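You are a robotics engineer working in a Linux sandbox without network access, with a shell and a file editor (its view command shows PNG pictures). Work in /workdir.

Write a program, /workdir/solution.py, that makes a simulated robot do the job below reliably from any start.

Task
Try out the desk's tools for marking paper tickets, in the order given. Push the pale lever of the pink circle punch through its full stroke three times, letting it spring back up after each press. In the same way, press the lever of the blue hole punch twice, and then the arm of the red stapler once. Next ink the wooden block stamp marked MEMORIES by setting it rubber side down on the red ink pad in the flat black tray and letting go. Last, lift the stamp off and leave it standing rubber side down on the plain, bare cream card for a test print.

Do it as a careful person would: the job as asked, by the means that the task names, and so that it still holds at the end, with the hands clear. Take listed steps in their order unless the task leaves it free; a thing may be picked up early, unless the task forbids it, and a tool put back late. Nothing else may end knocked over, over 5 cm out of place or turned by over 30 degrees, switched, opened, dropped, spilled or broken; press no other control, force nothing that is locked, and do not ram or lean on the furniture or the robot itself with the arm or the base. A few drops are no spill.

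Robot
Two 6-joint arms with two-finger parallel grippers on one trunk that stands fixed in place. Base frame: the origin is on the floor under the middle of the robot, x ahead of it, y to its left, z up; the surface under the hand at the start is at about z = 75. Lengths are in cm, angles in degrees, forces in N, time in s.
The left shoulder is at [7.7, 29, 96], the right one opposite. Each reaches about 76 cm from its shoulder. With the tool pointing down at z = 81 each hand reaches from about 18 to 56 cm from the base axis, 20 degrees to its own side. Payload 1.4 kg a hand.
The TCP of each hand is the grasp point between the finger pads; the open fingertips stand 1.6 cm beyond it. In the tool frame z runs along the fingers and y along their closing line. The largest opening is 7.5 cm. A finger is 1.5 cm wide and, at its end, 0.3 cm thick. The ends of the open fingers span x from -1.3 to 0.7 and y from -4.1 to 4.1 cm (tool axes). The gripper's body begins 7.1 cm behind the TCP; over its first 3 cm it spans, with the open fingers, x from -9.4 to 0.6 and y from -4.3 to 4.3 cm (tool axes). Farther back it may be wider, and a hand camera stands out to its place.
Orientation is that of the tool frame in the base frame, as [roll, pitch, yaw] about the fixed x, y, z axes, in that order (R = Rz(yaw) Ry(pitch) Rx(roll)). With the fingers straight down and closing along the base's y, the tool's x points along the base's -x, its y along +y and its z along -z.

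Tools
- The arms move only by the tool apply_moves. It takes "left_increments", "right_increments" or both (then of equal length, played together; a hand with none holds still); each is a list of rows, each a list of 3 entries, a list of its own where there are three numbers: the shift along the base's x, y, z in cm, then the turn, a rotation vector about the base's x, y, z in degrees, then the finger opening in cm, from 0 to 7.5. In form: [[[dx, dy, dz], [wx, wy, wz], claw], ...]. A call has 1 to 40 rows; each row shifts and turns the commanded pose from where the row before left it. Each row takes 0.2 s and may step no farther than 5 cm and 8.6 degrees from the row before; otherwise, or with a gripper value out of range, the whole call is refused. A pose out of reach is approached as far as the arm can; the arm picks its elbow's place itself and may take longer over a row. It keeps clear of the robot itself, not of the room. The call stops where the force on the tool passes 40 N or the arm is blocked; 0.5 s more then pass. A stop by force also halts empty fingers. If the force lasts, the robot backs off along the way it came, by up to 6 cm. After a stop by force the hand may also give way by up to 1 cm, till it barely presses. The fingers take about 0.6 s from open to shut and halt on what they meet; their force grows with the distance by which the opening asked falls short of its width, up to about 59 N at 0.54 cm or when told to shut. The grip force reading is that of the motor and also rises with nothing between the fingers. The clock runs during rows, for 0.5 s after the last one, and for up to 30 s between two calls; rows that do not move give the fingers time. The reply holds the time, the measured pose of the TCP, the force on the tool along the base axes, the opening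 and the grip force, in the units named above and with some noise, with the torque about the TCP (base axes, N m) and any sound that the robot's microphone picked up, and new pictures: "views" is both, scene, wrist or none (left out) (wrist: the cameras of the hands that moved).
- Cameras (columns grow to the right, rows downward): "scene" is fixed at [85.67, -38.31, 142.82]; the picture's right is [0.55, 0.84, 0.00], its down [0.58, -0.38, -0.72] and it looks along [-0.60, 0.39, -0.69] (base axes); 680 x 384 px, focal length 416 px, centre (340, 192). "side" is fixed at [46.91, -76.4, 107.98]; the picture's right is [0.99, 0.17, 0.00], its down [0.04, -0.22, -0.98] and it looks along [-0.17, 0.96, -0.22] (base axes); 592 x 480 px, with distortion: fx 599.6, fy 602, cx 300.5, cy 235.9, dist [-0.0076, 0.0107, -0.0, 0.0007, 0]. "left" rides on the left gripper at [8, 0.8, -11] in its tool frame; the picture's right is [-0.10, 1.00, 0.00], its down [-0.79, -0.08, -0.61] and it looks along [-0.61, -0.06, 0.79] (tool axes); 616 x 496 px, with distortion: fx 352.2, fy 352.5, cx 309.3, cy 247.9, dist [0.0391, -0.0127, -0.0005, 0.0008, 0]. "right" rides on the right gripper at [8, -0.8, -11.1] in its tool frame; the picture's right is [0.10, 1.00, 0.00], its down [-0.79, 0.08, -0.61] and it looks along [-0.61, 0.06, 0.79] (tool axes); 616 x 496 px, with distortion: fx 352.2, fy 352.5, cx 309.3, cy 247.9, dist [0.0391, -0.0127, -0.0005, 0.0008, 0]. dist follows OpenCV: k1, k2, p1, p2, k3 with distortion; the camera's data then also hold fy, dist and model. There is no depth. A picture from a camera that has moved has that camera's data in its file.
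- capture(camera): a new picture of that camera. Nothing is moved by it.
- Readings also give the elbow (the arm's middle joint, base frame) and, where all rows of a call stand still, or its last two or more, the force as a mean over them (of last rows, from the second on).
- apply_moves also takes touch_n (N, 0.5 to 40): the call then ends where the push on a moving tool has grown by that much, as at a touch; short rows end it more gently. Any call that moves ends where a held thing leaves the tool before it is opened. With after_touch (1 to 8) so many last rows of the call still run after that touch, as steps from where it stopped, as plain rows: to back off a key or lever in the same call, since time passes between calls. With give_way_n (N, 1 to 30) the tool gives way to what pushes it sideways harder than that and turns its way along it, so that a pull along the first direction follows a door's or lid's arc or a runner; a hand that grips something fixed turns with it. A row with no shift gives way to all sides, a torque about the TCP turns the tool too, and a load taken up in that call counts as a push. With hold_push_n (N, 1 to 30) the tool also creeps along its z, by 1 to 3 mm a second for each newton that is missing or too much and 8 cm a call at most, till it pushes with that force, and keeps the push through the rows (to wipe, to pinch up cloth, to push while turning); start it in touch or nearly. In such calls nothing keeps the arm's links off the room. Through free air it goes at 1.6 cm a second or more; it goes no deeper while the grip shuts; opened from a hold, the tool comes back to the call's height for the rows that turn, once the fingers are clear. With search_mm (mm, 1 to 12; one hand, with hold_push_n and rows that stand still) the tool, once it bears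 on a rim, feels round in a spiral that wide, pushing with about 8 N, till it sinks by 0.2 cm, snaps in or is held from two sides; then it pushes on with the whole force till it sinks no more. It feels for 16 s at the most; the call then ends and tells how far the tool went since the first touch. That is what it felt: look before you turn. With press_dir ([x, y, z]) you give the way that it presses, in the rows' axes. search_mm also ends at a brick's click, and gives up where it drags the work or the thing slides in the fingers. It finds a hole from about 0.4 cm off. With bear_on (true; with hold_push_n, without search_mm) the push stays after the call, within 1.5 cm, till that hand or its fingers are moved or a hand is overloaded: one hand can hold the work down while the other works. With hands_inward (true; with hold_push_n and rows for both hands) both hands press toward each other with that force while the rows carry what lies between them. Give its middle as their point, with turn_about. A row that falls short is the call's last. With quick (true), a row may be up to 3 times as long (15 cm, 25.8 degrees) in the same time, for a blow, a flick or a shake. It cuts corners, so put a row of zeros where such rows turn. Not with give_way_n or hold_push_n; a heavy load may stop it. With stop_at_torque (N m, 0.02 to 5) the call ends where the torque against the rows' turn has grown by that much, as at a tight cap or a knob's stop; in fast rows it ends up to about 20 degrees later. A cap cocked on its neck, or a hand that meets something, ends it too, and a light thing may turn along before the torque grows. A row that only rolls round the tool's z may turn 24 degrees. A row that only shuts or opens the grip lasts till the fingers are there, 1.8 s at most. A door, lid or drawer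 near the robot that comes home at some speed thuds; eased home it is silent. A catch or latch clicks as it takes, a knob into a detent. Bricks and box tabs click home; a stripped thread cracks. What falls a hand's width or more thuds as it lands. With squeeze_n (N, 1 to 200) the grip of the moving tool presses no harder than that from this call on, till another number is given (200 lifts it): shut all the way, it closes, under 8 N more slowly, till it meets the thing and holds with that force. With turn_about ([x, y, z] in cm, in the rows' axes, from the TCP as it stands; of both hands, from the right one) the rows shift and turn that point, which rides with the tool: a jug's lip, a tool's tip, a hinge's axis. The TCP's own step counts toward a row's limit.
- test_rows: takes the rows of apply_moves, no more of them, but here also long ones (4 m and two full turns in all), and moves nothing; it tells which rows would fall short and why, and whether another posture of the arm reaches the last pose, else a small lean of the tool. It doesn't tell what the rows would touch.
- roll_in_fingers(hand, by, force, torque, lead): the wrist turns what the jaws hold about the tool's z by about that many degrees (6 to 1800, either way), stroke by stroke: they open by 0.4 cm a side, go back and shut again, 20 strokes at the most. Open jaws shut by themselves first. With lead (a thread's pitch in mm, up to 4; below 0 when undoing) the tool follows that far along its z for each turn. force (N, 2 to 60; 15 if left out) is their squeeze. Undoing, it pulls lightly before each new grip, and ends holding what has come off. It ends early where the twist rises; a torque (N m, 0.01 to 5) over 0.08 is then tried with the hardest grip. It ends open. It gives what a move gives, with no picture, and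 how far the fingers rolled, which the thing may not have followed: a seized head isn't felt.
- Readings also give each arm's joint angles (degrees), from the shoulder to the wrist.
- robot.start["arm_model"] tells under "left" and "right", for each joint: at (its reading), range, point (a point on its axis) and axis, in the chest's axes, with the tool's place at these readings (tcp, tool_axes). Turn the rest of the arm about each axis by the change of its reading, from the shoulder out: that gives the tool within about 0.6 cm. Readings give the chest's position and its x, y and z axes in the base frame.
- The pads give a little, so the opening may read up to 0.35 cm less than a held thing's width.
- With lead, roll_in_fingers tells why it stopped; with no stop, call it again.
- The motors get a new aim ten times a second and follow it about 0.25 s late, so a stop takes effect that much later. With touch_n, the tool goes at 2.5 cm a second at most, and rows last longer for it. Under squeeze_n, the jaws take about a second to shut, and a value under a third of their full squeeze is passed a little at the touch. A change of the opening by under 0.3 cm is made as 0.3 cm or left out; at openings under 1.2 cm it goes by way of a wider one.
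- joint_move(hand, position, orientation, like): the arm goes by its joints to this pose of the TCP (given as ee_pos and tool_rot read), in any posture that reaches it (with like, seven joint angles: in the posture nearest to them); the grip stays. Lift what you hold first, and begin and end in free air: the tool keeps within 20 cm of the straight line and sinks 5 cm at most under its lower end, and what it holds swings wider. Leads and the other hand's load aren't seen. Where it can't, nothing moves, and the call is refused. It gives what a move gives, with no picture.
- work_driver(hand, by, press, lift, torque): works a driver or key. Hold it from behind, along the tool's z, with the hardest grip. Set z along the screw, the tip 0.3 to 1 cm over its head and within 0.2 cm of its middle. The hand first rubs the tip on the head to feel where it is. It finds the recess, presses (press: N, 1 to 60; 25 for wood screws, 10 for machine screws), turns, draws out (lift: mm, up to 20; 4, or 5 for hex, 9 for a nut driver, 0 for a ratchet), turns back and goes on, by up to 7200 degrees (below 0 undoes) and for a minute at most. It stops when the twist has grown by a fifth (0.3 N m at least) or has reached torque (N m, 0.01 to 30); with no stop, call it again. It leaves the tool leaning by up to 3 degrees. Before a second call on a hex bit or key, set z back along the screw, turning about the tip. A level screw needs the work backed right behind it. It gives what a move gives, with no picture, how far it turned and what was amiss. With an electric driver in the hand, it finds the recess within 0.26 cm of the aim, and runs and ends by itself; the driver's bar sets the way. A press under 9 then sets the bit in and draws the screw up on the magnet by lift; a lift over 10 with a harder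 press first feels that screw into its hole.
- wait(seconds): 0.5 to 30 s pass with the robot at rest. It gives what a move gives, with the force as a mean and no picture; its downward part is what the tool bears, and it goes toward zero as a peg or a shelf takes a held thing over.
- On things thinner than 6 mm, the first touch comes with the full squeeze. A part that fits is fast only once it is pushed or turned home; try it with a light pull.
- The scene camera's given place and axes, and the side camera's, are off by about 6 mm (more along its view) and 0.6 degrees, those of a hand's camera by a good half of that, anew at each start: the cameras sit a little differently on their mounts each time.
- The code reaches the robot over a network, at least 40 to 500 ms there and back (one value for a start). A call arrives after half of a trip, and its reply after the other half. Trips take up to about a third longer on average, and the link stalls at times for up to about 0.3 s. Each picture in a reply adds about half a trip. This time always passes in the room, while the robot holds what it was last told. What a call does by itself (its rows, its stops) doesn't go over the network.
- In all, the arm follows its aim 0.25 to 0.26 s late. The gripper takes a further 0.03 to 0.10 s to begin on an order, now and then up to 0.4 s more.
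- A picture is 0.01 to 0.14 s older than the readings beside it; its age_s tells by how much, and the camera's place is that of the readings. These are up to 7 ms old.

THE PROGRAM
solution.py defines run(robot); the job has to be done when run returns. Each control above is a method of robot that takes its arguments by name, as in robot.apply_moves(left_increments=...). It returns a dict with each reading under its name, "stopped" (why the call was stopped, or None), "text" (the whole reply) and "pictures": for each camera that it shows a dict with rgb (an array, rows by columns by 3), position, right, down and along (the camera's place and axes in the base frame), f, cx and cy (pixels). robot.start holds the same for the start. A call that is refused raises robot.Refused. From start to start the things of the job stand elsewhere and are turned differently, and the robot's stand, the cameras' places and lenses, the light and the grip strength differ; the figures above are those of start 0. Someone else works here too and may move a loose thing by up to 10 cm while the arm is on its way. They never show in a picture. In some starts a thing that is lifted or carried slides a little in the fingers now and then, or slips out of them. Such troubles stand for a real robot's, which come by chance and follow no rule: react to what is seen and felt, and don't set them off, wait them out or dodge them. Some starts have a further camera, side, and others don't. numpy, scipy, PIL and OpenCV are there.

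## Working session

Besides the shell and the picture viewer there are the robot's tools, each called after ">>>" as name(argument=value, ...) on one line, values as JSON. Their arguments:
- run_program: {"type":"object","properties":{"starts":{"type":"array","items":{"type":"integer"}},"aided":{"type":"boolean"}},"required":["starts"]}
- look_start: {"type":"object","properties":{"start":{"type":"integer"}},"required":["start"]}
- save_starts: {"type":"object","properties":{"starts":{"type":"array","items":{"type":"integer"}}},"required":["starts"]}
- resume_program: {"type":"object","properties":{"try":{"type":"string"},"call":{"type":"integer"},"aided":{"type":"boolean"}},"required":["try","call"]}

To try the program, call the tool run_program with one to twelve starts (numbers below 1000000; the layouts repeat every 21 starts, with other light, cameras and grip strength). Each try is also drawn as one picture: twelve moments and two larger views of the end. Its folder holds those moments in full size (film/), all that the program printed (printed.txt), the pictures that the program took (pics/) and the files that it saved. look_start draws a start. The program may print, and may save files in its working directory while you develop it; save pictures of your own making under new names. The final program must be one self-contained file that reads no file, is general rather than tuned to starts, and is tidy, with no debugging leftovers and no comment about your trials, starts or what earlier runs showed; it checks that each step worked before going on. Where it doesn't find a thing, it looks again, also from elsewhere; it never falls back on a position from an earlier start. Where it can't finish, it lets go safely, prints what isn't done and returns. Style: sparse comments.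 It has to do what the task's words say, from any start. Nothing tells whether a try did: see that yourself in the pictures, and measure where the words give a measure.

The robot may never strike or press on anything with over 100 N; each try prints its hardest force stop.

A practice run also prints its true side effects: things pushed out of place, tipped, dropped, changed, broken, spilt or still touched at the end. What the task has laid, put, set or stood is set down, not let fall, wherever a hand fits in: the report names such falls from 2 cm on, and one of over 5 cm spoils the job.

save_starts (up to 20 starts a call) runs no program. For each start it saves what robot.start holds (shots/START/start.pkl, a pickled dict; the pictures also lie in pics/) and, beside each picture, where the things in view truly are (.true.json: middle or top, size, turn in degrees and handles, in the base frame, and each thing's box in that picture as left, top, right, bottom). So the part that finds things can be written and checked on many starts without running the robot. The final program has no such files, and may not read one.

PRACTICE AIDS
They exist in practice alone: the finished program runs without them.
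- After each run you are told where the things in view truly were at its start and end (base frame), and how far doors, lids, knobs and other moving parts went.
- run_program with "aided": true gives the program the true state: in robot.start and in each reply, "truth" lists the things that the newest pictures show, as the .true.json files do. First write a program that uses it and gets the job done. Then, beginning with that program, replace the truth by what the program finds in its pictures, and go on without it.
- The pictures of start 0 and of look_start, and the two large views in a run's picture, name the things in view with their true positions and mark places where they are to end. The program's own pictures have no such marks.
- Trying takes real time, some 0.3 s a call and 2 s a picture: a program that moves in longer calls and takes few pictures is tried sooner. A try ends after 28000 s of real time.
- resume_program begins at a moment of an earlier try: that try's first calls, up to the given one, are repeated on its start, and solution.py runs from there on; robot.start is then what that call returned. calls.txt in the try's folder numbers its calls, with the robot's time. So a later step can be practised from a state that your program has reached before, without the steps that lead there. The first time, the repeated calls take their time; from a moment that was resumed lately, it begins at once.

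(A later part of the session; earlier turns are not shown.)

```bash
cd /workdir; cat src/a_vision.py
```

```text
"""Tries out the desk's punches and stapler, then inks the stamp and stands it on the card.

The fixed cameras tell roughly where things are. Before each touch the hand's camera fits a
model of the thing to its picture, which tells where the hand truly is beside it.
Lengths are in cm and forces in N; a pose is a place and a matrix of axes in the base frame.
"""
import itertools

import cv2
import numpy as np
from scipy.spatial.transform import Rotation

DESK = 75.0
UP = np.array([0.0, 0.0, 1.0])
LEVEL = np.eye(3)
WIDE = 7.5


class Mishap(Exception):
    """Something went wrong that another attempt may put right."""


# Geometry

def turn(rotvec):
    return Rotation.from_rotvec(rotvec).as_matrix()


def rotvec_of(matrix):
    return Rotation.from_matrix(matrix).as_rotvec()


def yawed(degrees):
    return turn(np.multiply.outer(np.radians(degrees), UP))


def pointing(heading, tilt):
    """Tool axes with the fingers leaning from straight down toward a heading, closing level."""
    lean = turn(np.multiply.outer(np.radians(tilt), [0.0, -1.0, 0.0]))
    return yawed(heading) @ lean @ np.diag([-1.0, 1.0, -1.0])


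def heading_of(vector):
    return np.degrees(np.arctan2(vector[..., 1], vector[..., 0]))


def leaning(axes):
    """The heading and tilt of tool axes."""
    return heading_of(axes[:, 1]) - 90, np.degrees(np.arctan2(-axes[2, 0], -axes[2, 2]))


def angle_between(axes, other):
    return np.degrees(np.linalg.norm(rotvec_of(axes @ other.T)))


def wrapped(degrees, period=360):
    return (degrees + period / 2) % period - period / 2


def ramp(x, zero, one):
    return np.clip((x - zero) / (one - zero), 0, 1)


def combinations(*choices):
    return np.array(list(itertools.product(*choices)), float).T


def mirrored(*points):
    return np.unique([(x, side * y, z) for x, y, z in points for side in (-1.0, 1.0)], axis=0)


def block(x0, x1, half, z0, z1, cut=0.0):
    """A box that is symmetric in y, with its upright edges cut off."""
    plan = [(x0, half - cut), (x0 + cut, half), (x1 - cut, half), (x1, half - cut)]
    return mirrored(*[(x, y, z) for x, y in plan for z in (z0, z1)])


# Models

class Shape:
    """Convex parts from the bottom up, each with its colour (None where it may look any way).

    patch is the middle, length and width of what shows of the main colour from above, and lie
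    the turn (in degrees) that lays the shape down as it is looked for.
    """

    def __init__(self, name, colour, patch, parts, period=360, lie=(0, 0, 0)):
        self.name, self.colour, self.patch, self.parts, self.period = name, colour, patch, parts, period
        self.lie = turn(np.radians(lie))
        self.boxes = [(points.min(0), points.max(0)) for _, points in parts]
        self.points = np.vstack([points for _, points in parts])

    def topped(self, colour, points):
        return Shape(self.name, self.colour, self.patch, [*self.parts, (colour, points)], self.period)


# The levers' free ends lie toward +x.
CIRCLE_PUNCH = Shape("circle punch", "pink", ((0.5, 0, 1.2), 14.0, 8.4), [
    ("pink", block(-7.33, 7.3, 4.15, 0, 1.15)),
    (None, block(-7.35, 1.2, 2.7, 1.2, 2.9)),
    (None, block(-5.3, 0.2, 1.6, 2.9, 5.0)),
    ("pink", block(-7.3, -5.3, 2.65, 3.0, 5.0)),
    ("pale", mirrored((-7.1, 1.8, 4.9), (-6.9, 1.8, 3.9), (3.45, 1.8, 7.4), (3.55, 1.8, 6.6))),
])
HOLE_PUNCH = Shape("hole punch", "blue", ((0.3, 0, 5.5), 9.0, 10.8), [
    ("dark", block(-5.15, 5.23, 5.7, 0, 1.6, 0.6)),
    ("blue", block(-4.3, -0.3, 5.05, 1.6, 3.65, 0.25)),
    ("blue", mirrored((-3.1, 5.4, 3.8), (0.3, 5.3, 6.15), (0, 2.5, 6.4), (0.55, 5.3, 5.3))),
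    ("blue", mirrored((0.3, 5.3, 6.15), (0, 2.5, 6.4), (0.55, 5.3, 5.3), (4.55, 5.45, 6.8),
                      (4.85, 2.5, 6.7), (4.3, 2.5, 7.2))),
])
STAPLER = Shape("stapler", "red", ((0, 0, 4.7), 14.0, 3.8), [
    ("dark", block(-7.45, 7.43, 1.9, 0, 0.6, 0.8)),
    (None, block(3.2, 6.6, 1.2, 0.6, 0.8)),
    (None, block(-6.8, -3.8, 1.3, 0.6, 2.8)),
    ("red", mirrored((-7.15, 1.7, 3.15), (-6.95, 1.25, 4.1), (0.7, 1.85, 4.9), (0.7, 0.9, 5.7),
                     (6.8, 0.7, 4.55), (6.3, 1.35, 5.6), (5.85, 1.7, 4.7))),
])
INK_PAD = Shape("ink pad", "red", ((0, 0, 1.55), 7.7, 4.9), [
    ("dark", block(-4.5, 4.5, 3.1, 0, 1.2, 0.3)),
    ("red", block(-3.82, 3.82, 2.4, 1.2, 1.6)),
], 180)
RUBBER = block(-2.8, 2.8, 1.3, 0, 0.3)
WOOD = np.vstack([block(-3.0, 3.0, 1.5, 0.55, 2.3, 0.2), block(-2.8, 2.8, 1.3, 0.35, 2.5)])
STAMP = Shape("stamp", "wood", ((0, 0, 1.7), 6.3, 3.6), [(None, RUBBER), ("wood", WOOD)], 180)
GLARING_STAMP = Shape("stamp", "tan", None, [(None, RUBBER), ("tan", WOOD), ("faded", block(-2.9, 2.9, 1.6, 2.4, 2.4))])
FALLEN_STAMPS = [
    Shape("stamp", "wood", ((0, 0.5, 1.4), 6.3, 2.8), [("brick", RUBBER), ("wood", WOOD)], lie=(90, 0, 0)),
    Shape("stamp", "wood", ((-1.5, 0, 1.4), 4.0, 3.2), [("brick", RUBBER), ("wood", WOOD)], lie=(0, 90, 0)),
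    Shape("stamp", "brick", ((0, 0, 0), 5.6, 2.6), [("brick", RUBBER), ("wood", WOOD)], 180, lie=(180, 0, 0)),
]
CARD = Shape("card", "cream", ((0, 0, 0), 10.5, 7.4), [("cream", block(-5.25, 5.25, 3.7, 0, 0))], 180)
THINGS = (CIRCLE_PUNCH, HOLE_PUNCH, STAPLER, INK_PAD, STAMP, CARD)

# Cuts through a finger in tool axes: z, how far it reaches toward -x, and its thickness.
FINGER = [(1.55, -0.3, 0.33), (0.2, -1.5, 0.56), (-1.0, -2.35, 0.8), (-4.3, -4.4, 2.17), (-5.8, -9.5, 2.65)]


def hand_shape(opening):
    parts = []
    for side in (-1, 1):
        cuts = [[(x, side * (opening / 2 + y), z) for x, y in ((0.5, 0), (0.5, thick), (far, 0), (far, 0.2))]
                for z, far, thick in FINGER]
        parts += [("dark", np.vstack(cuts[:3])), ("dark", np.vstack(cuts[2:4])), (None, np.vstack(cuts[3:]))]
    parts.append((None, block(-9.4, 0.7, max(opening / 2 + 2.6, 4.6), -10.0, -5.7)))
    return Shape("hand", "dark", None, parts)


# Vision

EXACT = (1e-5, 1e-3)


def sample(image, uv):
    uv = np.asarray(uv, np.float32)
    return cv2.remap(image, uv[..., 0], uv[..., 1], cv2.INTER_LINEAR, borderValue=0)


def camera_pose(picture):
    axes = np.array([picture["right"], picture["down"], picture["along"]], float).T
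    return np.array(picture["position"], float), Rotation.from_matrix(axes).as_matrix()


class View:
    """A picture whose camera may truly be turned about a pivot and shifted: its error."""

    def __init__(self, picture, pose=None, pivot=None, doubt=EXACT):
        self.rgb = np.asarray(picture["rgb"])
        self.size = np.array(self.rgb.shape[1::-1])
        self.place, self.axes = pose or camera_pose(picture)
        self.pivot = self.place if pivot is None else pivot
        self.doubt = np.repeat(doubt, 3)
        self.focal = np.array([picture["f"], picture.get("fy", picture["f"])])
        self.centre = np.array([picture["cx"], picture["cy"]])
        self.radial = np.array(picture.get("dist", (0, 0)), float)[:2]
        self.free = np.ones(self.rgb.shape[:2], np.uint8)
        self.colours = None

    def project(self, points, error=None):
        if error is not None:
            points = (points - self.pivot - error[3:]) @ turn(error[:3]) + self.pivot
        local = (points - self.place) @ self.axes
        xy = np.clip(local[..., :2] / np.maximum(local[..., 2:], 0.2), -20, 20)
        r2 = np.minimum((xy ** 2).sum(-1, keepdims=True), 1.5)
        return xy * (1 + self.radial[0] * r2 + self.radial[1] * r2 ** 2) * self.focal + self.centre

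    def settle(self, error):
        """Takes an error as known."""
        rotation = turn(error[:3])
        self.place, self.axes = self.pivot + error[3:] + rotation @ (self.place - self.pivot), rotation @ self.axes
        self.doubt = np.repeat(EXACT, 3)

    def scale(self, place):
        return self.focal[0] / np.linalg.norm(place - self.place)

    def elevation(self, thing):
        """From how steep an angle the thing is seen."""
        ray = self.place - thing.middle
        return np.degrees(np.arcsin(ray[2] / np.linalg.norm(ray)))

    def hide(self, points, margin=4):
        hull = cv2.convexHull(np.round(self.project(points)).astype(np.int32))
        cv2.fillConvexPoly(self.free, hull, 0)
        cv2.polylines(self.free, [hull], True, 0, 2 * margin)

    def shows(self, thing):
        """What share of the thing's top is in the picture and not hidden."""
        low, high = thing.shape.boxes[-1]
        top = combinations(*np.linspace(low, high, 9).T[:2], high[2:]).T
        return sample(self.free, self.project(thing.at(top))[None]).mean()

    def colour(self, name):
        if self.colours is None:
            self.colours = self._classify(*self._balanced())
        return self.colours[name]

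    def _balanced(self):
        """Log colour ratios and log brightness, measured against the white desk."""
        log = np.log(cv2.GaussianBlur(self.rgb.astype(np.float32), (0, 0), 0.8) + 4)
        chroma, light = log[..., [0, 2]] - log[..., [1]], log.max(-1)
        desk = combinations(np.arange(24, 75, 0.7), np.arange(-45, 55, 0.7), [DESK]).T
        uv = np.round(self.project(desk)).astype(int)
        uv = uv[((uv >= 0) & (uv < self.size)).all(1)]
        uv = uv[self.free[uv[:, 1], uv[:, 0]] > 0]
        if len(uv) < 100:
            uv = np.mgrid[0:self.size[0]:8, 0:self.size[1]:8].reshape(2, -1).T
        c, bright = cv2.blur(chroma, (5, 5))[uv[:, 1], uv[:, 0]], light[uv[:, 1], uv[:, 0]]
        plain = (bright > np.percentile(bright, 75) - 0.5) & (np.abs(c).max(1) < 0.25)
        if plain.sum() > 20:
            c, bright, uv = c[plain], bright[plain], uv[plain]
        basis = np.c_[np.ones(len(uv)), uv / self.size - 0.5]
        cast = np.r_[[np.median(c, 0)], np.zeros((2, 2))]
        for width in (0.04, 0.03, 0.02, 0.02):
            w = np.exp(-((c - basis @ cast) ** 2).sum(1) / (2 * width ** 2)) + 1e-6
            cast = np.linalg.solve(basis.T * w @ basis + np.diag([0, 0.005, 0.005]) * w.sum(), basis.T * w @ c)
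        cols, rows = np.meshgrid(*(np.arange(n) / n - 0.5 for n in self.size))
        chroma -= cast[0] + cols[..., None] * cast[1] + rows[..., None] * cast[2]
        return chroma, light - np.median(bright)

    @staticmethod
    def _classify(chroma, light):
        u, v = chroma[..., 0], chroma[..., 1]
        hue, strength = np.degrees(np.arctan2(v, u)), np.hypot(u, v)
        soft = cv2.GaussianBlur(chroma, (0, 0), 1.0)
        tint, off_tint = soft @ np.float32([0.5, -0.87]), np.abs(soft @ np.float32([0.87, 0.5]))
        lit = ramp(light, -1.7, -1.2)

        def band(middle, half, edge, weak, strong):
            return ramp(np.abs(hue - middle), half + edge, half - edge) * ramp(strength, weak, strong) * lit

        colours = {
            "blue": band(122, 35, 10, 0.12, 0.35),
            "red": band(-3, 12, 4, 0.2, 0.55),
            "brick": band(-20, 12, 3, 0.25, 0.45) * ramp(strength, 0.95, 0.75),
            "pink": np.minimum(band(16, 10, 4, 0.15, 0.45) + band(-75, 15, 5, 0.35, 0.7), 1),
            "wood": band(-58, 19, 6, 0.09, 0.22) * ramp(strength, 0.95, 0.7),
            "tan": band(-58, 19, 6, 0.2, 0.42) * ramp(strength, 0.95, 0.7),
            "faded": ramp(strength, 0.42, 0.2),
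            "cream": ramp(tint, 0.015, 0.075) * ramp(tint, 0.24, 0.16) * ramp(off_tint, 0.07, 0.035)
            * ramp(light, -0.8, -0.5),
            "dark": ramp(light, -0.45, -0.95) * ramp(strength, 0.45, 0.25),
            "pale": ramp(light, -0.95, -0.45) * ramp(strength, 0.3, 0.12),
            "white": ramp(light, -0.8, -0.5) * ramp(np.hypot(tint, off_tint), 0.08, 0.05),
        }
        return {name: share.astype(np.float32) for name, share in colours.items()}


class Thing:
    """A shape at a pose; its origin is the middle of its underside."""

    def __init__(self, shape, place, axes):
        self.shape, self.place, self.axes = shape, np.array(place, float), axes
        self.score, self.error = 0.0, np.zeros(6)

    @property
    def yaw(self):
        return heading_of(self.axes[:, 0])

    @property
    def upright(self):
        return self.axes[2, 2] > 0.8

    @property
    def middle(self):
        return self.at(self.shape.points.mean(0))

    @property
    def level(self):
        return self.at(self.shape.points)[:, 2].min()

    def at(self, points):
        return np.asarray(points, float) @ self.axes.T + self.place

    def local(self, points):
        return (points - self.place) @ self.axes

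    @property
    def pose(self):
        return self.place, self.axes

    def world(self, place, axes):
        return self.at(place), self.axes @ axes

    def own(self, place, axes):
        return self.local(place), self.axes.T @ axes

    def nudged(self, x, frame=LEVEL):
        return Thing(self.shape, self.place + frame @ x[3:6], turn(frame @ x[:3]) @ self.axes)

    def reversed(self):
        return Thing(self.shape, self.place, self.axes @ yawed(180))

    def distance(self, points):
        local = self.local(points)
        beyond = np.array([np.maximum(low - local, local - high) for low, high in self.shape.boxes])
        return (np.linalg.norm(np.maximum(beyond, 0), axis=-1) + np.minimum(beyond.max(-1), 0)).min(0)

    def parts(self, view):
        """The parts from the farthest to the nearest."""
        return self.shape.parts[::-1] if self.local(view.place)[2] < 0 else self.shape.parts

    def drawn(self, view, error):
        """The parts' outlines in the picture, and an image that tells which part shows where."""
        label = np.full(view.free.shape, 255, np.uint8)
        outlines = []
        for k, (_, points) in enumerate(self.parts(view)):
            uv = view.project(self.at(points), error).astype(np.float32)
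            ring = cv2.convexHull(uv, returnPoints=False)[:, 0]
            cv2.fillConvexPoly(label, np.round(uv[ring] * 8).astype(np.int32), k, shift=3)
            outlines.append((points[ring], uv[ring]))
        return outlines, label


def running(values):
    return np.pad(np.cumsum(values, 1), ((0, 0), (1, 0)))


def edges(thing, view, error, span):
    """Rows of: a point on the thing's outline, its normal, the edge found there, its contrast."""
    outlines, label = thing.drawn(view, error)
    names = [name for name, _ in thing.parts(view)]
    depth = int(np.clip(0.35 * view.scale(thing.place), 2, 5))
    steps, offsets = np.arange(-span - depth, span + depth) + 0.5, np.arange(-span, span + 1)
    found = [np.zeros((0, 8))]
    for k, (points, uv) in enumerate(outlines):
        if names[k] is None or len(uv) < 3:
            continue
        along = np.roll(uv, -1, 0) - uv
        lengths = np.linalg.norm(along, axis=1) + 1e-3
        run = np.r_[0, np.cumsum(lengths)]
        marks = np.linspace(0, run[-1], int(np.clip(run[-1] / 3, 12, 120)), endpoint=False)
        i = np.searchsorted(run, marks, "right") - 1
        share = ((marks - run[i]) / lengths[i])[:, None]
        body = points[i] * (1 - share) + np.roll(points, -1, 0)[i] * share
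        spot = view.project(thing.at(body), error)
        normal = np.c_[along[i, 1], -along[i, 0]] / lengths[i, None]
        shown = ((spot > 4) & (spot < view.size - 5)).all(1)
        body, spot, normal = body[shown], spot[shown], normal[shown]
        inner, outer = (label[tuple(np.round(spot + s * normal).astype(int).T[::-1])] for s in (-2, 2))
        for other in np.unique(outer[inner == k]):
            beyond = "desk" if other == 255 else names[other]
            if beyond in (None, names[k]) or k < other < 255 or beyond == "desk" and names[k] in ("pale", "faded"):
                continue
            pick = (inner == k) & (outer == other)
            line = spot[pick, None] + steps[:, None] * normal[pick, None]
            profile = sample(view.colour(names[k]), line)
            if beyond != "desk":
                profile = (profile - sample(view.colour(beyond), line)) / 2
            total, blind = running(profile), running(sample(view.free, line) == 0)
            drop = (2 * total[:, depth:-depth] - total[:, :-2 * depth] - total[:, 2 * depth:]) / depth
            drop[blind[:, 2 * depth:] > blind[:, :-2 * depth]] = 0
            best = np.argmax(drop * (1 - 0.4 * (offsets / span) ** 2), 1)
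            peak = drop[np.arange(len(best)), best]
            near = np.maximum(drop - 0.6 * peak[:, None], 0) * (np.abs(offsets - offsets[best, None]) <= depth)
            shift = near @ offsets / (near.sum(1) + 1e-9)
            rows = np.c_[body[pick], normal[pick], spot[pick] + shift[:, None] * normal[pick], peak]
            found.append(rows[peak > 0.25])
    return np.vstack(found)


def match(thing, view, error=None):
    """Up to 1, where the thing is in sight, has its colours and stands out from what is round it."""
    outlines, label = thing.drawn(view, error)
    inside = (label < 255).astype(np.uint8)
    x, y, w, h = cv2.boundingRect(inside)
    if w * h < 20:
        return 0.0
    rim = int(np.clip(0.9 * view.scale(thing.place), 4, 16))
    box = np.s_[max(y - rim, 0):y + h + rim, max(x - rim, 0):x + w + rim]
    label, inside, free = label[box], inside[box], view.free[box] > 0
    gap = cv2.distanceTransform(1 - inside, cv2.DIST_L2, 3)
    ring = (gap > 1.5) & (gap <= rim) & free
    sums = {}
    for k, (name, _) in enumerate(thing.parts(view)):
        if name:
            values = view.colour(name)[box][(label == k) & free]
            sums[name] = sums.get(name, 0) + np.array([values.sum(), len(values)])
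    main = thing.shape.colour
    if sums[main][1] < 12 or ring.sum() < 12:
        return 0.0
    weights = np.sqrt([count for _, count in sums.values()])
    means = {name: total / max(count, 1) for name, (total, count) in sums.items()}
    agree = min(weights @ list(means.values()) / weights.sum(), means[main] + 0.1)
    whole = cv2.contourArea(cv2.convexHull(np.vstack([uv for _, uv in outlines])))
    in_sight = min(1.0, (inside * free).sum() / (0.5 * whole))
    return float((agree - view.colour(main)[box][ring].mean()) * in_sight)


# How far a pose may be off: turns about, and shifts along, the base's axes or those of the hand that grips.
RESTING = np.array([1e-4, 1e-4, 1.0, 10.0, 10.0, 1e-3])
GRIPPED = np.array([0.03, 0.1, 0.03, 1.2, 0.1, 1.2])
UNTURNED = RESTING * [1, 1, 1e-4, 1, 1, 1]
FIXED = np.full(6, 1e-5)


def refine(thing, view, doubt=RESTING, frame=LEVEL, reach=2.0):
    """Fits the thing's pose and the camera's error to the edges in the picture."""
    sigma = np.r_[doubt, view.doubt]
    x = np.zeros(12)
    for cm in np.geomspace(reach, 0.25, 7):
        span = int(np.clip(cm * view.scale(thing.place), 3, 45))
        found = edges(thing.nudged(x, frame), view, x[6:], span)
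        if len(found) < 8:
            break

        def miss(y):
            uv = view.project(thing.nudged(y, frame).at(found[:, :3]), y[6:])
            return ((uv - found[:, 5:7]) * found[:, 3:5]).sum(1)

        slope = np.array([(miss(x + d) - miss(x)) * 1e4 for d in np.eye(12) * 1e-4]).T
        noise = max(1.0, span / 3)
        for _ in range(3):
            r = miss(x)
            w = found[:, 7] / (noise ** 2 + r ** 2) * min(1.0, 60 / len(found))
            x -= np.linalg.solve(np.diag(sigma ** -2) + slope.T * w @ slope, x / sigma ** 2 + slope.T * w @ r)
    fitted = thing.nudged(x, frame)
    fitted.error = x[6:]
    fitted.score = match(fitted, view, fitted.error) - 0.02 * max(0, ((x[6:] / view.doubt) ** 2).sum() - 12)
    return fitted


def track(thing, view, doubt=RESTING, frame=LEVEL, reach=2.0):
    """Fits a thing that is about where it is expected, in each of the ways that it may look."""
    guesses = [thing, thing.reversed()][:thing.shape.period // 180]
    if thing.shape is STAMP:
        others = [GLARING_STAMP] if thing.upright else FALLEN_STAMPS[1:]
        guesses += [Thing(shape, *thing.pose) for shape in others]
    fits = [refine(guess, view, doubt, frame, reach) for guess in guesses]
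    fit = max(fits, key=lambda fit: fit.score - np.linalg.norm(fit.axes[:, 2] - thing.axes[:, 2]))
    fit.shape = thing.shape
    return fit


def climb(thing, view):
    """Shifts and turns a rough guess in steps for as long as it matches better."""
    thing.score = match(thing, view)
    steps = np.diag([0, 0, 0.15, 1.2, 1.2, 0])[2:5]
    for size in (1, 1, 1, 0.5, 0.5):
        for step in np.vstack([steps, -steps]) * size:
            other = thing.nudged(step)
            other.score = match(other, view)
            thing = max(thing, other, key=lambda t: t.score)
    return thing


def desk_plan():
    """A grid of points over the desk, half a centimetre apart."""
    x, y = np.meshgrid(np.arange(14, 82, 0.5), np.arange(-52, 60, 0.5))
    return np.dstack([x, y, np.full_like(x, DESK)])


def bare_desk(view, width):
    """Which cells of the plan show the white desk for so many cells across."""
    white = sample(view.colour("white") * view.free, view.project(desk_plan())) > 0.5
    return cv2.erode(white.astype(np.uint8), np.ones((width, width)), borderValue=0)


def desk_top(view):
    """Which cells of the plan lie within the desk's outline."""
    white = cv2.dilate(bare_desk(view, 7), np.ones((7, 7)))
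    if white.any():
        cv2.fillConvexPoly(white, cv2.convexHull(cv2.findNonZero(white)), 1)
    return white > 0


def search(shape, view, level=DESK):
    """The best fit of the shape anywhere on the desk in this picture, or None."""
    middle, length, width = shape.patch
    grid = desk_plan() + (level - DESK + ((middle - shape.points) @ shape.lie[2]).max()) * UP
    plan = sample(view.colour(shape.colour) * view.free, view.project(grid))
    dx, dy = np.meshgrid(*[np.arange(-10, 10.1, 0.5)] * 2)
    response = np.zeros_like(plan)
    for a in np.radians(np.arange(0, 180, 15)):
        out = np.maximum(np.abs(dx * np.cos(a) + dy * np.sin(a)) - length / 2,
                         np.abs(dy * np.cos(a) - dx * np.sin(a)) - width / 2)
        core, ring = out <= 0, (out > 0.7) & (out < 2.5)
        response = np.maximum(response, cv2.filter2D(plan, -1, core / core.sum() - ring / ring.sum()))
    peaks = (response == cv2.dilate(response, np.ones((11, 11)))) & (response > 0.15) & desk_top(view)
    guesses = []
    for peak in grid[peaks][np.argsort(-response[peaks])[:6]]:
        ways = yawed(np.arange(0, shape.period, 15)) @ shape.lie
        turned = [Thing(shape, peak - axes @ middle, axes) for axes in ways]
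        marks = np.array([match(guess, view) for guess in turned])
        tops = (marks >= np.roll(marks, 1)) & (marks >= np.roll(marks, -1))
        guesses += [(marks[k], turned[k]) for k in np.flatnonzero(tops)]
    climbed = [climb(guess, view) for _, guess in sorted(guesses, key=lambda g: -g[0])[:8]]
    fits = [refine(guess, view) for guess in sorted(climbed, key=lambda t: -t.score)[:3]]
    return best_of(fits + [refine(fit.reversed(), view) for fit in fits[:1] if shape.period == 360])


def best_of(fits):
    """The best fit. With its rubber turned away, a fallen stamp looks much like an upright one."""
    return max(filter(None, fits), key=lambda fit: fit.score - 0.06 * fit.upright, default=None)
```

```bash
cd /workdir; cat src/b_arm.py
```

```text
# The arms

BEAM = Thing(Shape("beam", None, None, [(None, block(-16, 16.5, 44, 79.5, 85.8))]), np.zeros(3), np.eye(3))


class Arm:
    """One arm. Poses are true ones, as far as the hand's camera has shown the readings' error."""

    def __init__(self, robot, side):
        self.robot, self.side, self.state = robot, side, robot.start
        self.opening = WIDE
        self.off_place, self.off_axes = np.zeros(3), np.eye(3)
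        self.grip = None
        self._read_model(robot.start["arm_model"][side], np.array(robot.start["chest position"]))
        self._find_mount()

    def _read_model(self, model, chest):
        used = [k for k, (low, high) in enumerate(model["range"]) if high > low]
        self.rest, self.range = np.array(model["at"])[used], np.array(model["range"])[used]
        self.points, self.pins = np.array(model["point"])[used] + chest, np.array(model["axis"])[used]
        self.rest_pose = np.array(model["tcp"]) + chest, np.array(model["tool_axes"]).T
        base, shoulder, elbow, wrist, fifth, last = self.points
        centre = last + self.pins[5] * ((fifth - last) @ self.pins[5])
        self.centre = (centre - self.rest_pose[0]) @ self.rest_pose[1]
        self.links = np.linalg.norm([(shoulder - base) * [1, 1, 0], elbow - shoulder, wrist - elbow, centre - wrist],
                                    axis=1)
        out, across, _ = yawed(self.bearing(centre)).T
        self.senses = np.sign((self.pins * [UP, across, across, across, out, -self.rest_pose[1][:, 2]]).sum(1))
        self.zero = self.rest - self.senses * self._angles(*self.rest_pose)[0]

    def _find_mount(self):
        """Finds how the camera truly sits on the hand, from the fingers in its picture."""
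        picture = self.state["pictures"].get(self.side) or self.capture()
        hand = Thing(hand_shape(self.width), *self.read_pose)
        view = View(picture, doubt=(0.006, 0.3))
        error = refine(hand, view, FIXED, reach=0.8).error
        self.mount = hand.local(view.place + error[3:]), hand.axes.T @ turn(error[:3]) @ view.axes
        case = combinations((-0.6, 0.6), (-0.6, 0.6), (-0.5, -1.9)).T @ self.mount[1].T + self.mount[0]
        stalk = np.linspace(case.mean(0), [-1.0, 0.0, -12.6], 6)[1:]
        self.camera_balls = np.r_[np.c_[case, [0.6] * 8], np.c_[stalk, [0.8] * 5]]

    # Kinematics

    def bearing(self, place):
        return heading_of(place - self.points[0])

    def _angles(self, place, axes):
        offset, upper, fore, hand = self.links
        centre = place + axes @ self.centre
        bearing = self.bearing(centre)
        plane = yawed(bearing)
        tool = np.swapaxes(plane, -1, -2) @ axes
        pitch = np.arctan2(tool[..., 0, 2], -tool[..., 2, 2])
        out = np.linalg.norm((centre - self.points[0])[..., :2], axis=-1) - offset - hand * np.sin(pitch)
        up = centre[..., 2] + hand * np.cos(pitch) - self.points[1, 2]
        span = np.hypot(out, up)
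        bend = np.arccos(np.clip((span ** 2 - upper ** 2 - fore ** 2) / (2 * upper * fore), -1, 1))
        shoulder = np.arctan2(out, up) - np.arctan2(fore * np.sin(bend), upper + fore * np.cos(bend))
        pin = tool[..., 0, :] * np.cos(pitch)[..., None] + tool[..., 2, :] * np.sin(pitch)[..., None]
        angles = [np.radians(bearing), shoulder, bend, np.pi - pitch - shoulder - bend,
                  np.arcsin(np.clip(tool[..., 1, 2], -1, 1)), np.arctan2(-pin[..., 1], -pin[..., 0])]
        return np.degrees(np.stack(angles, -1)), upper + fore - span

    def joints(self, place, axes):
        """The joint angles for true poses, and how much reach is left there."""
        angles, spare = self._angles(place - self.off_place, self.off_axes.T @ axes)
        return self.zero + self.senses * angles, spare

    def leeway(self, place, axes):
        """Reach left at true poses; 6 degrees to a joint's limit count as 1 cm."""
        angles, spare = self.joints(place, axes)
        return np.minimum(spare, np.minimum(angles - self.range[:, 0], self.range[:, 1] - angles).min(-1) / 6)

    def pose_at(self, angles):
        place, axes = self.rest_pose
        for point, pin, change in zip(self.points[::-1], self.pins[::-1], np.radians(angles - self.rest)[::-1]):
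            rotation = turn(pin * change)
            place, axes = point + rotation @ (place - point), rotation @ axes
        return place + self.off_place, self.off_axes @ axes

    def clearance(self, places, axes, things, opening, grip=None):
        """The least gap that hand, camera and load leave to the things, the desk and the robot's beam."""
        fingers = [(x, side * (opening + thick) / 2, z, thick / 2 + 0.1) for side in (-1, 1)
                   for z, far, thick in FINGER + [(-2.6, -3.3, 1.45)] for x in np.linspace(far, 0.4, 3)]
        body = [(x, y, -8.0, 1.2) for x in (-8.3, -4.3, -0.3) for y in (-3.6, 0, 3.6)]
        motor = [(-4.3, 0, -12.0, 3.2), (-4.3, 0, -17.0, 3.2), (-10.0, 0, -16.5, 3.2)]
        carried = [np.r_[([x, 0, 1.25] - grip[0]) @ grip[1], 1.7] for x in (-1.8, 0, 1.8)] if grip else []
        balls = np.vstack([*fingers, *body, *motor, *carried, self.camera_balls])
        centres = places[:, None] + balls[:, :3] @ np.swapaxes(axes, -1, -2)
        gaps = np.where(balls[:, 2] < -5, centres[..., 2] - DESK, np.inf)
        for thing in [BEAM, *things]:
            gaps = np.minimum(gaps, thing.distance(centres) - 0.5)
        return (gaps - balls[:, 3]).min(1)

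    def raised(self, place, axes, by):
        """A pose higher up, drawn in or out as far as the joints demand."""
        shifts = np.array(sorted(np.arange(-12, 12.1, 0.25), key=abs))
        places = place + by * UP + np.outer(shifts, yawed(self.bearing(place))[:, 0])
        leeway = self.leeway(places, axes)
        return places[np.argmax(leeway >= min(0.7, leeway.max()))], axes

    def way(self, start, end, level):
        """Poses between two others on one level, turning as the joints' shortest way does."""
        first, last = (self.joints(*self.raised(*pose, level - pose[0][2]))[0] for pose in (start, end))
        poses = map(self.pose_at, np.linspace(first, last, int(np.abs(last - first).max() / 4) + 2))
        return [self.raised(*pose, level - pose[0][2]) for pose in poses]

    def lookout(self, thing, axes, things):
        """A pose like the given one from which the camera sees the whole thing, below the fingers."""
        swing, lean, span, angle = combinations((0, -20, 20, -45, 45), range(-40, 31, 10), (23, 27, 32), (20, 24))
        heading, tilt = leaning(axes)
        poses = pointing(heading + swing, min(tilt, 20) + lean)
        ray = np.c_[-np.sin(np.radians(angle)), 0 * angle, np.cos(np.radians(angle))] * span[:, None]
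        lenses = thing.middle - (poses @ ray[..., None])[..., 0]
        places = lenses - poses @ self.mount[0]
        rim = thing.at(thing.shape.parts[-1][1])
        sight = rim + np.linspace(0.1, 0.8, 12)[:, None, None, None] * (lenses[:, None] - rim)
        others = [other for other in things if other is not thing]
        hidden = np.any([other.distance(sight) < 0.5 for other in [BEAM, *others]], axis=(0, 1)).mean(1)
        room = np.minimum(self.leeway(places, poses) * 3, self.clearance(places, poses, things, self.gape, self.grip))
        marks = np.minimum(room, 3.5) - 3 * hidden - np.abs([swing, lean, span, angle]).T @ [0.012, 0.02, 0.05, 0.01]
        best = np.argmax(marks)
        return places[best], poses[best]

    # Readings

    @property
    def read_pose(self):
        axes = Rotation.from_euler("xyz", self.state[self.side + "_tool_rot"], degrees=True).as_matrix()
        return np.array(self.state[self.side + "_ee_pos"], float), axes

    @property
    def place(self):
        return self.read_pose[0] + self.off_place

    @property
    def axes(self):
        return self.off_axes @ self.read_pose[1]

    @property
    def pose(self):
        return self.place, self.axes

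    @property
    def held(self):
        """The stamp in the fingers; grip is the hand's pose in its frame."""
        axes = self.axes @ self.grip[1].T
        return Thing(STAMP, self.place - axes @ self.grip[0], axes)

    @property
    def gape(self):
        return max(self.width, self.opening)

    @property
    def width(self):
        return self.state[self.side + "_gripper_width"]

    @property
    def push(self):
        """How hard the tool bears down."""
        return self.state.get(self.side + "_mean force", self.state[self.side + "_wrist_force"])[2]

    def capture(self):
        self.state = self.robot.wait(seconds=0.5)
        return self.robot.capture(camera=self.side)["pictures"][self.side]

    def view(self, doubt=(0.05, 0.7)):
        """A new picture from the hand, with the fingers hidden."""
        picture = self.capture()
        hand = Thing(hand_shape(self.width), self.place, self.axes)
        view = View(picture, (hand.at(self.mount[0]), hand.axes @ self.mount[1]), hand.place, doubt)
        for _, points in hand.shape.parts:
            view.hide(hand.at(points))
        return view

    def view_past_load(self, doubt=(0.05, 0.7)):
        view = self.view(doubt)
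        if self.grip:
            view.hide(self.held.at(STAMP.points), 10)
        return view

    def correct(self, view, error):
        """Takes the error that a fit found in the hand's view as that of the readings."""
        view.settle(error)
        self.off_place, self.off_axes = self.off_place + error[3:], turn(error[:3]) @ self.off_axes

    # Moves

    def play(self, steps, rest=0):
        """Runs steps of shift and turn, then rests."""
        rows = [[list(map(float, step[:3])), list(map(float, step[3:])), float(self.opening)]
                for step in list(steps) + [np.zeros(6)] * rest]
        for first in range(0, len(rows), 40):
            try:
                self.state = self.robot.apply_moves(**{self.side + "_increments": rows[first:first + 40]})
            except self.robot.Refused as why:
                raise Mishap(f"a move was refused: {why}") from why
            if self.grip and self.width < 1.5:
                self.grip = None
                raise Mishap("the stamp slipped out of the fingers")
            if self.state["stopped"]:
                raise Mishap(f"the {self.side} arm was stopped: {self.state['stopped']}")

    def steps(self, start, end, pace):
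        step = np.r_[end[0] - start[0], np.degrees(self.off_axes.T @ rotvec_of(end[1] @ start[1].T))]
        count = int(max(np.linalg.norm(step[:3]) / pace, np.linalg.norm(step[3:]) / 6)) + 1
        return [step / count] * count

    def lower(self, by, pace=1.5):
        count = int(abs(by) / pace) + 1
        self.play([np.r_[-by / count * UP, 0, 0, 0]] * count, rest=2)

    def steer(self, place, axes, within=0.3, slack=0.0, pace=1.2):
        """Goes straight to a pose and makes up for what the soft joints fall short of it.

        The height may be off by slack more: turning back would only wind up the joints' friction.
        """
        for left in range(4, -1, -1):
            miss = place - self.place
            if abs(miss[2]) < slack:
                miss[2] = 0
            if np.linalg.norm(miss) < within and angle_between(axes, self.axes) < 1 + 3 * within:
                return
            if left:
                self.play(self.steps(self.pose, (self.place + miss, axes), pace), rest=1)
        if np.linalg.norm(miss) > within + 0.8:
            raise Mishap(f"the {self.side} hand did not get to where it was sent")

    def rise(self, by):
        self.steer(*self.raised(*self.pose, by), within=0.8, slack=1.2)

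    def travel(self, place, axes, things, within):
        """Goes to a pose by the lowest way that keeps clear of the things."""
        for level in max(self.place[2], place[2]) + np.arange(0, 20, 1.5):
            poses = self.way(self.pose, (place, axes), level)
            places, turns = map(np.array, zip(*poses))
            short = np.linalg.norm(np.ptp(places, axis=0)) < 3 and len(poses) < 4
            if short or self.clearance(places, turns, things, self.gape, self.grip).min() > 2.5:
                break
        poses = [self.pose, *poses]
        self.play([step for a, b in zip(poses, poses[1:]) for step in self.steps(a, b, 2.5)], rest=1)
        if level > place[2] + 1:
            self.steer(*poses[-1], within=0.7, slack=1.5)
        self.steer(place, axes, within, slack=0.7)

    def set_fingers(self, opening):
        if opening != self.opening:
            self.opening = opening
            self.play([], rest=4)
```

```bash
cd /workdir; sed -n 1,330p src/c_job.py
```

```text
# The job

# Where each lever is pressed, how far it sinks there, and the force that brings it home.
LEVERS = {
    CIRCLE_PUNCH: ((2.3, 0, 7.25), 2.25, 24),
    HOLE_PUNCH: ((3.7, 0, 7.2), 2.0, 21),
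    STAPLER: ((4.0, 0, 5.7), 1.8, 15),
}
FINGERTIP = 1.6
PLACING_TILTS = (-20, 50)
LIKELY, SURE = 0.45, 0.62
HANDING_COST = 0.4
REGRIP_COST = 3.0
# Where the other hand waits, in the stamp's frame, before it takes the stamp over.
WATCHING = np.array([12.0, 0, 10.0]), pointing(180, 15)


def top_of(thing):
    return thing.place[2] + thing.shape.points[:, 2].max()


def risk(room):
    """A cost that grows steeply as the room to spare runs out."""
    return np.exp(-np.maximum(room, -5) / 0.7)


def grip_height(tilt):
    """High enough for the fingertips to stay off what the stamp stands on."""
    return 2.25 - 0.003 * min(tilt, 50)


def grips(stamp):
    """Ways to hold the stamp: the hand's pose in its frame, and a cost."""
    if stamp.upright:
        tilts = np.arange(0, 56, 5)
        ways = np.c_[combinations([0], tilts, (0, 0.8, 1.5, 2.1)), combinations([90], tilts, (0, 0.7))]
        for heading, tilt, back in ways.T:
            grip = grip_height(tilt) * UP - back * yawed(heading)[:, 0], pointing(heading, tilt)
            yield grip, 0.002 * tilt + 0.04 * back ** 2 + heading / 300
    else:
        for axes in pointing(*combinations((0, 90), np.arange(-180, 180, 5))):
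            yield (1.25 * UP - axes[:, 2], axes), 0.0


def width_at(grip):
    return np.abs(grip[1][:, 1]) @ [6.0, 3.0, 2.5]


def taking_grip(grip):
    """How the other hand can take the stamp's +x end and stay clear of this grip, or None."""
    corners = np.array([(far, 0, z) for z, far, _ in (FINGER[0], FINGER[-1])])
    for tilt in range(45, 72, 2):
        place, axes = np.array([2.2, 0, grip_height(tilt)]), pointing(180, tilt)
        gaps = place[0] + corners @ axes[0] - grip[0][0] - corners @ grip[1][0]
        if width_at(grip) < 4 and askew(grip) < 20 and (gaps > [0.6, 1.7]).all():
            return place, axes
    return None


def rim_left(target, places, yaws):
    """How far the rubber stays within the card or the pad's felt, at poses in their frame."""
    _, length, width = target.patch
    along, across = np.abs([np.cos(np.radians(yaws)), np.sin(np.radians(yaws))])
    return np.minimum(length / 2 - np.abs(places[..., 0]) - 2.7 * along - 1.2 * across,
                      width / 2 - np.abs(places[..., 1]) - 2.7 * across - 1.2 * along)


def spots_on(target):
    """Places and yaws in the card's or the pad's frame at which the stamp stands wholly on it, and their costs."""
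    yaw, x, y = combinations(np.arange(0, 360, 7.5), np.arange(-1, 1.1, 0.5), np.arange(-1, 1.1, 0.5))
    places = np.c_[x, y, np.full_like(x, target.points[:, 2].max())]
    rim = rim_left(target, places, yaw)
    good = rim >= 0.3
    return places[good], yaw[good], (0.08 * (x ** 2 + y ** 2) + 0.7 * risk(rim))[good]


def askew(grip):
    """How far from upright the stamp stays, where the hand leans as far as it may to set it down."""
    tilt = leaning(grip[1])[1]
    return abs(tilt - np.clip(tilt, *PLACING_TILTS))


def hand_at(places, axes, grip, tilts=PLACING_TILTS):
    """The hand's poses for poses of the stamp; where the hand may lean no farther, the stamp tilts."""
    heading, tilt = leaning(grip[1])
    hand = pointing(heading, np.clip(tilt, *tilts))
    points = (STAMP.points - grip[0]) @ grip[1] @ hand.T
    return places - axes @ np.r_[points.mean(0)[:2], points[:, 2].min()], axes @ hand


class Job:
    def __init__(self, robot):
        self.robot = robot
        self.arms = [Arm(robot, side) for side in ("left", "right")]
        self.things = {}
        self.missed = {shape: [] for shape in THINGS}
        self.spots = {target: spots_on(target) for target in (INK_PAD, CARD)}
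        self.strokes = dict.fromkeys(LEVERS, 0)
        self.regrips = self.fumbles = 0

    def obstacles(self, *but):
        return [thing for shape, thing in self.things.items() if shape not in but]

    def other(self, arm):
        return self.arms[arm is self.arms[0]]

    @property
    def holder(self):
        return next((arm for arm in self.arms if arm.grip), None)

    def park(self, arm):
        heading = 40 * np.sign(arm.points[0, 1])
        place = arm.points[0] * [1, 1, 0] + yawed(heading) @ [23, 0, 97]
        if np.linalg.norm(place - arm.place) > 4:
            arm.travel(place, pointing(heading, 0), self.obstacles(), 2.0)

    # Looking

    def views(self):
        """Pictures of the desk from the fixed cameras, then from one place after the other."""
        for camera in ("scene", "side"):
            if camera == "scene" or camera in self.robot.start["pictures"]:
                yield View(self.robot.capture(camera=camera)["pictures"][camera])
        for arm in sorted(self.arms, key=lambda arm: arm is self.holder):
            self.park(self.other(arm))
            inward = -np.sign(arm.points[0, 1])
            for x, y, heading in ((24, 0, 0), (28, 20, 0), (34, 18, -70), (32, -8, 70)):
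                place = arm.points[0] * [1, 1, 0] + [x, y * inward, 96]
                arm.travel(place, pointing(heading * inward, 0), self.obstacles(), 2.0)
                yield arm.view_past_load()

    def seek(self, shape, view):
        """The best fit of a thing anywhere in the view; the stamp may have fallen over, or be on the pad."""
        for tool in self.obstacles(shape, STAMP, INK_PAD, CARD):
            view.hide(tool.at(tool.shape.points), 1)
        ways = [shape, *FALLEN_STAMPS] if shape is STAMP else [shape]
        fit = best_of(search(way, view) for way in ways)
        if shape is STAMP and INK_PAD in self.things:
            raised = best_of(search(way, view, top_of(self.things[INK_PAD])) for way in ways)
            fit = raised if raised and self.under(raised) is INK_PAD else fit
        if fit:
            fit.shape = shape
        return fit

    def survey(self, shapes):
        """Looks for things in one view after the other, till it is sure of them all."""
        scores = dict.fromkeys(shapes, LIKELY)
        for view in self.views():
            for shape in shapes:
                fit = scores[shape] < SURE and self.seek(shape, view)
                if fit and any(np.linalg.norm(fit.place - place) < 4 for place in self.missed[shape]):
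                    fit.score -= 0.25
                if fit and fit.score > scores[shape]:
                    self.things[shape], scores[shape] = fit, fit.score
            if min(scores.values()) >= SURE:
                break

    def find(self, shape):
        if shape not in self.things:
            self.survey([shape])
        if shape not in self.things:
            raise Mishap(f"the {shape.name} is nowhere to be seen")
        return self.things[shape]

    def under(self, stamp):
        """The pad or the card, if the stamp is on it."""
        for shape in {INK_PAD, CARD} & set(self.things):
            ground = self.things[shape]
            if abs(stamp.level - top_of(ground)) < 0.5 and rim_left(shape, ground.local(stamp.middle), 0) > -1.5:
                return shape
        return None

    def locate(self, shape, view, guess, doubt):
        """Fits a thing at its guessed pose, else near it, else anywhere."""
        fit = track(guess, view, doubt)
        if fit.score < 0.75 and doubt is not RESTING:
            fit = best_of([fit, track(guess, view)])
        if fit.score < 0.6 or shape is STAMP and doubt is RESTING and fit.score < 0.92:
            fit = best_of([fit, self.seek(shape, view)])
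        if fit.score < LIKELY:
            self.missed[shape].append(self.things.pop(shape).place)
            raise Mishap(f"the {shape.name} is not where it was")
        if shape.period == 180 and fit.axes[:, 0] @ guess.axes[:, 0] < 0:
            fit.axes = fit.reversed().axes
        fit.shape = shape
        return fit

    def sight(self, arm, shape):
        """Looks from the hand at a thing, to learn how the two lie; tells how far off that was."""
        thing = self.things[shape]
        ground = shape is STAMP and self.under(thing) or shape
        known, before = self.things[ground], thing.local(arm.place)
        view = arm.view_past_load((0.025 if ground is STAMP else 0.05, 0.7))
        if arm.grip and view.shows(thing) < 0.2:
            return 0.0
        # Seen nearly end on, the stamp shows little of how it is turned or how far off it is.
        grazing = shape is STAMP and view.elevation(thing) < 28
        guess = known
        if ground is not shape:
            guess = Thing(ground.topped(None, known.local(thing.at(STAMP.points))), *known.pose)
        fit = self.locate(ground, view, guess, UNTURNED if grazing and ground is STAMP else RESTING)
        arm.correct(view, fit.error)
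        # A small misfit is the fixed camera's error, which all things share.
        shift = fit.place - known.place
        moved = np.linalg.norm(shift) > (1.7 if ground is STAMP else 3.5)
        carried = Thing(STAMP, *fit.world(*known.own(*thing.pose)))
        for other in () if moved else self.things.values():
            other.place = other.place + shift
        self.things[ground] = fit
        if ground is not shape:
            self.things[STAMP] = self.locate(STAMP, view, carried, FIXED if grazing else RESTING)
        found = self.things[shape]
        if np.linalg.norm(found.place - thing.place) > 3.5 or angle_between(found.axes, thing.axes) > 35:
            raise Mishap(f"the {shape.name} has been moved")
        return np.linalg.norm(found.local(arm.place) - before)

    def look_from_afar(self, arm, shape, axes):
        self.park(self.other(arm))
        arm.travel(*arm.lookout(self.find(shape), axes, self.obstacles()), self.obstacles(), 1.0)
        self.sight(arm, shape)

    def close_in(self, arm, shape, goal):
        """Brings the hand just above the pose that goal() gives, till a look from there agrees."""
        for _ in range(3):
            arm.travel(*arm.raised(*goal(), 3.5), self.obstacles(), 0.5)
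            if self.sight(arm, shape) < 1.0:
                return
        raise Mishap(f"the hand does not come to rest over the {shape.name}")

    # Levers

    def plan_press(self, thing):
        plans = []
        spot, stroke, _ = LEVERS[thing.shape]
        swing, tilt = combinations(np.arange(-40, 41, 10), np.arange(0, 36, 5))
        for arm in self.arms:
            axes = pointing(arm.bearing(thing.at(spot)) + swing, tilt)
            places = thing.at(spot) - FINGERTIP * axes[:, :, 2]
            room = np.min([arm.leeway(places + 4 * UP, axes), arm.leeway(places - 11 * UP, axes),
                           arm.clearance(places - stroke * UP, axes, self.obstacles(thing.shape), 0.0)], axis=0)
            far = np.linalg.norm(thing.at(spot) - arm.points[0])
            marks = np.minimum(room, 3) - 0.03 * np.abs(tilt - 10) - 0.01 * np.abs(swing) - 0.02 * far
            best = np.argmax(marks)
            plans.append((marks[best], room[best], arm, axes[best]))
        _, room, arm, axes = max(plans, key=lambda plan: plan[0])
        if room < 0:
            raise Mishap(f"the {thing.shape.name} is out of reach")
        return arm, axes

    def press(self, shape, times):
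        """Works a lever through its full stroke, letting it spring back each time."""
        spot, stroke, force = LEVERS[shape]
        arm, axes = self.plan_press(self.find(shape))

        def touch():
            return self.things[shape].at(spot) - FINGERTIP * axes[:, 2], axes

        arm.set_fingers(0.0)
        self.look_from_afar(arm, shape, axes)
        while self.strokes[shape] < times:
            self.close_in(arm, shape, touch)
            arm.steer(*arm.raised(*touch(), 1.2), within=0.2, slack=0.5)
            if not self.stroke(arm, touch()[0][2] - stroke, force):
                raise Mishap(f"the {shape.name} did not go through its stroke")
            self.strokes[shape] += 1
            arm.steer(*arm.raised(*touch(), 3.5), within=0.8)

    def stroke(self, arm, home, force):
        """Pushes down till the lever lies firm, and lets go; tells whether that was at the stroke's end."""
        pushed, firm = 0.0, 0
        while pushed < 13 and arm.place[2] > home - 1.2 and arm.push < force + 6:
            height, push = arm.place[2], arm.push
            step = 1.0 if push < 13 else 0.7
            try:
                arm.lower(step, pace=0.5 if height > home + 1.3 else 0.15)
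            except Mishap:
                # As the paper gives way, the lever may strike its stop hard enough to halt the arm.
                return push > 12 and abs(height - home) < 1.2
            pushed += step
            firm = firm + 1 if height - arm.place[2] < 0.12 * step else 0
            if firm >= 2 and arm.push > force:
                break
        sunk = home - arm.place[2]
        arm.lower(-pushed)
        return abs(sunk) < 1.0 and firm > 0

    # Planning for the stamp

    def hazard(self, arm, places, axes, opening):
        """The cost of too little reach or room for the hand at these poses."""
        cost = 4 * risk(arm.leeway(places, axes))
        within = np.flatnonzero(cost < 5)
        gaps = np.full(len(cost), -5.0)
        for part in np.array_split(within, len(within) // 2000 + 1):
            gaps[part] = arm.clearance(places[part], axes[part], self.obstacles(STAMP, INK_PAD, CARD), opening)
        return cost + 2.5 * risk(gaps)

    def best_spot(self, arm, target, grip):
        """The cost of setting the stamp down with this grip, and its pose in the target's frame."""
        places, yaws, cost = self.spots[target]
        poses = hand_at(*self.things[target].world(places, yawed(yaws)), grip)
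        cost = cost + self.hazard(arm, *poses, width_at(grip) + 1)
        best = np.argmin(cost)
        return cost[best] + 0.04 * askew(grip) + risk(7 - askew(grip) / 5), (places[best], yawed(yaws[best]))

    def handing_cost(self, arm, target, grip):
        taking = taking_grip(grip)
        if not taking:
            return np.inf
        return HANDING_COST + self.fumbles + self.best_spot(self.other(arm), target, taking)[0]

    def plan_grip(self, arms, stamp, target):
        """The cost, arm, stamp's frame and grip that best suit where the stamp is and where it is to go."""
        best = 9.0, None, None, None
        for arm, (grip, cost) in itertools.product(arms, grips(stamp)):
            ways = stamp, stamp.reversed()
            places, axes = map(np.array, zip(*(way.world(*grip) for way in ways)))
            hazards = self.hazard(arm, places, axes, width_at(grip) + 1.5)
            cost += hazards.min()
            if cost < best[0]:
                short = grip[0] + [0.5, 0, 0], grip[1]
                cost += min(self.best_spot(arm, target, grip)[0], self.handing_cost(arm, target, short),
                            REGRIP_COST + self.regrips + askew(grip) / 50)
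            if cost < best[0]:
                best = cost, arm, ways[np.argmin(hazards)], grip
        return best

    def choose_grip(self, arms, target):
        _, arm, way, grip = self.plan_grip(arms, self.things[STAMP], target)
        if not arm:
```

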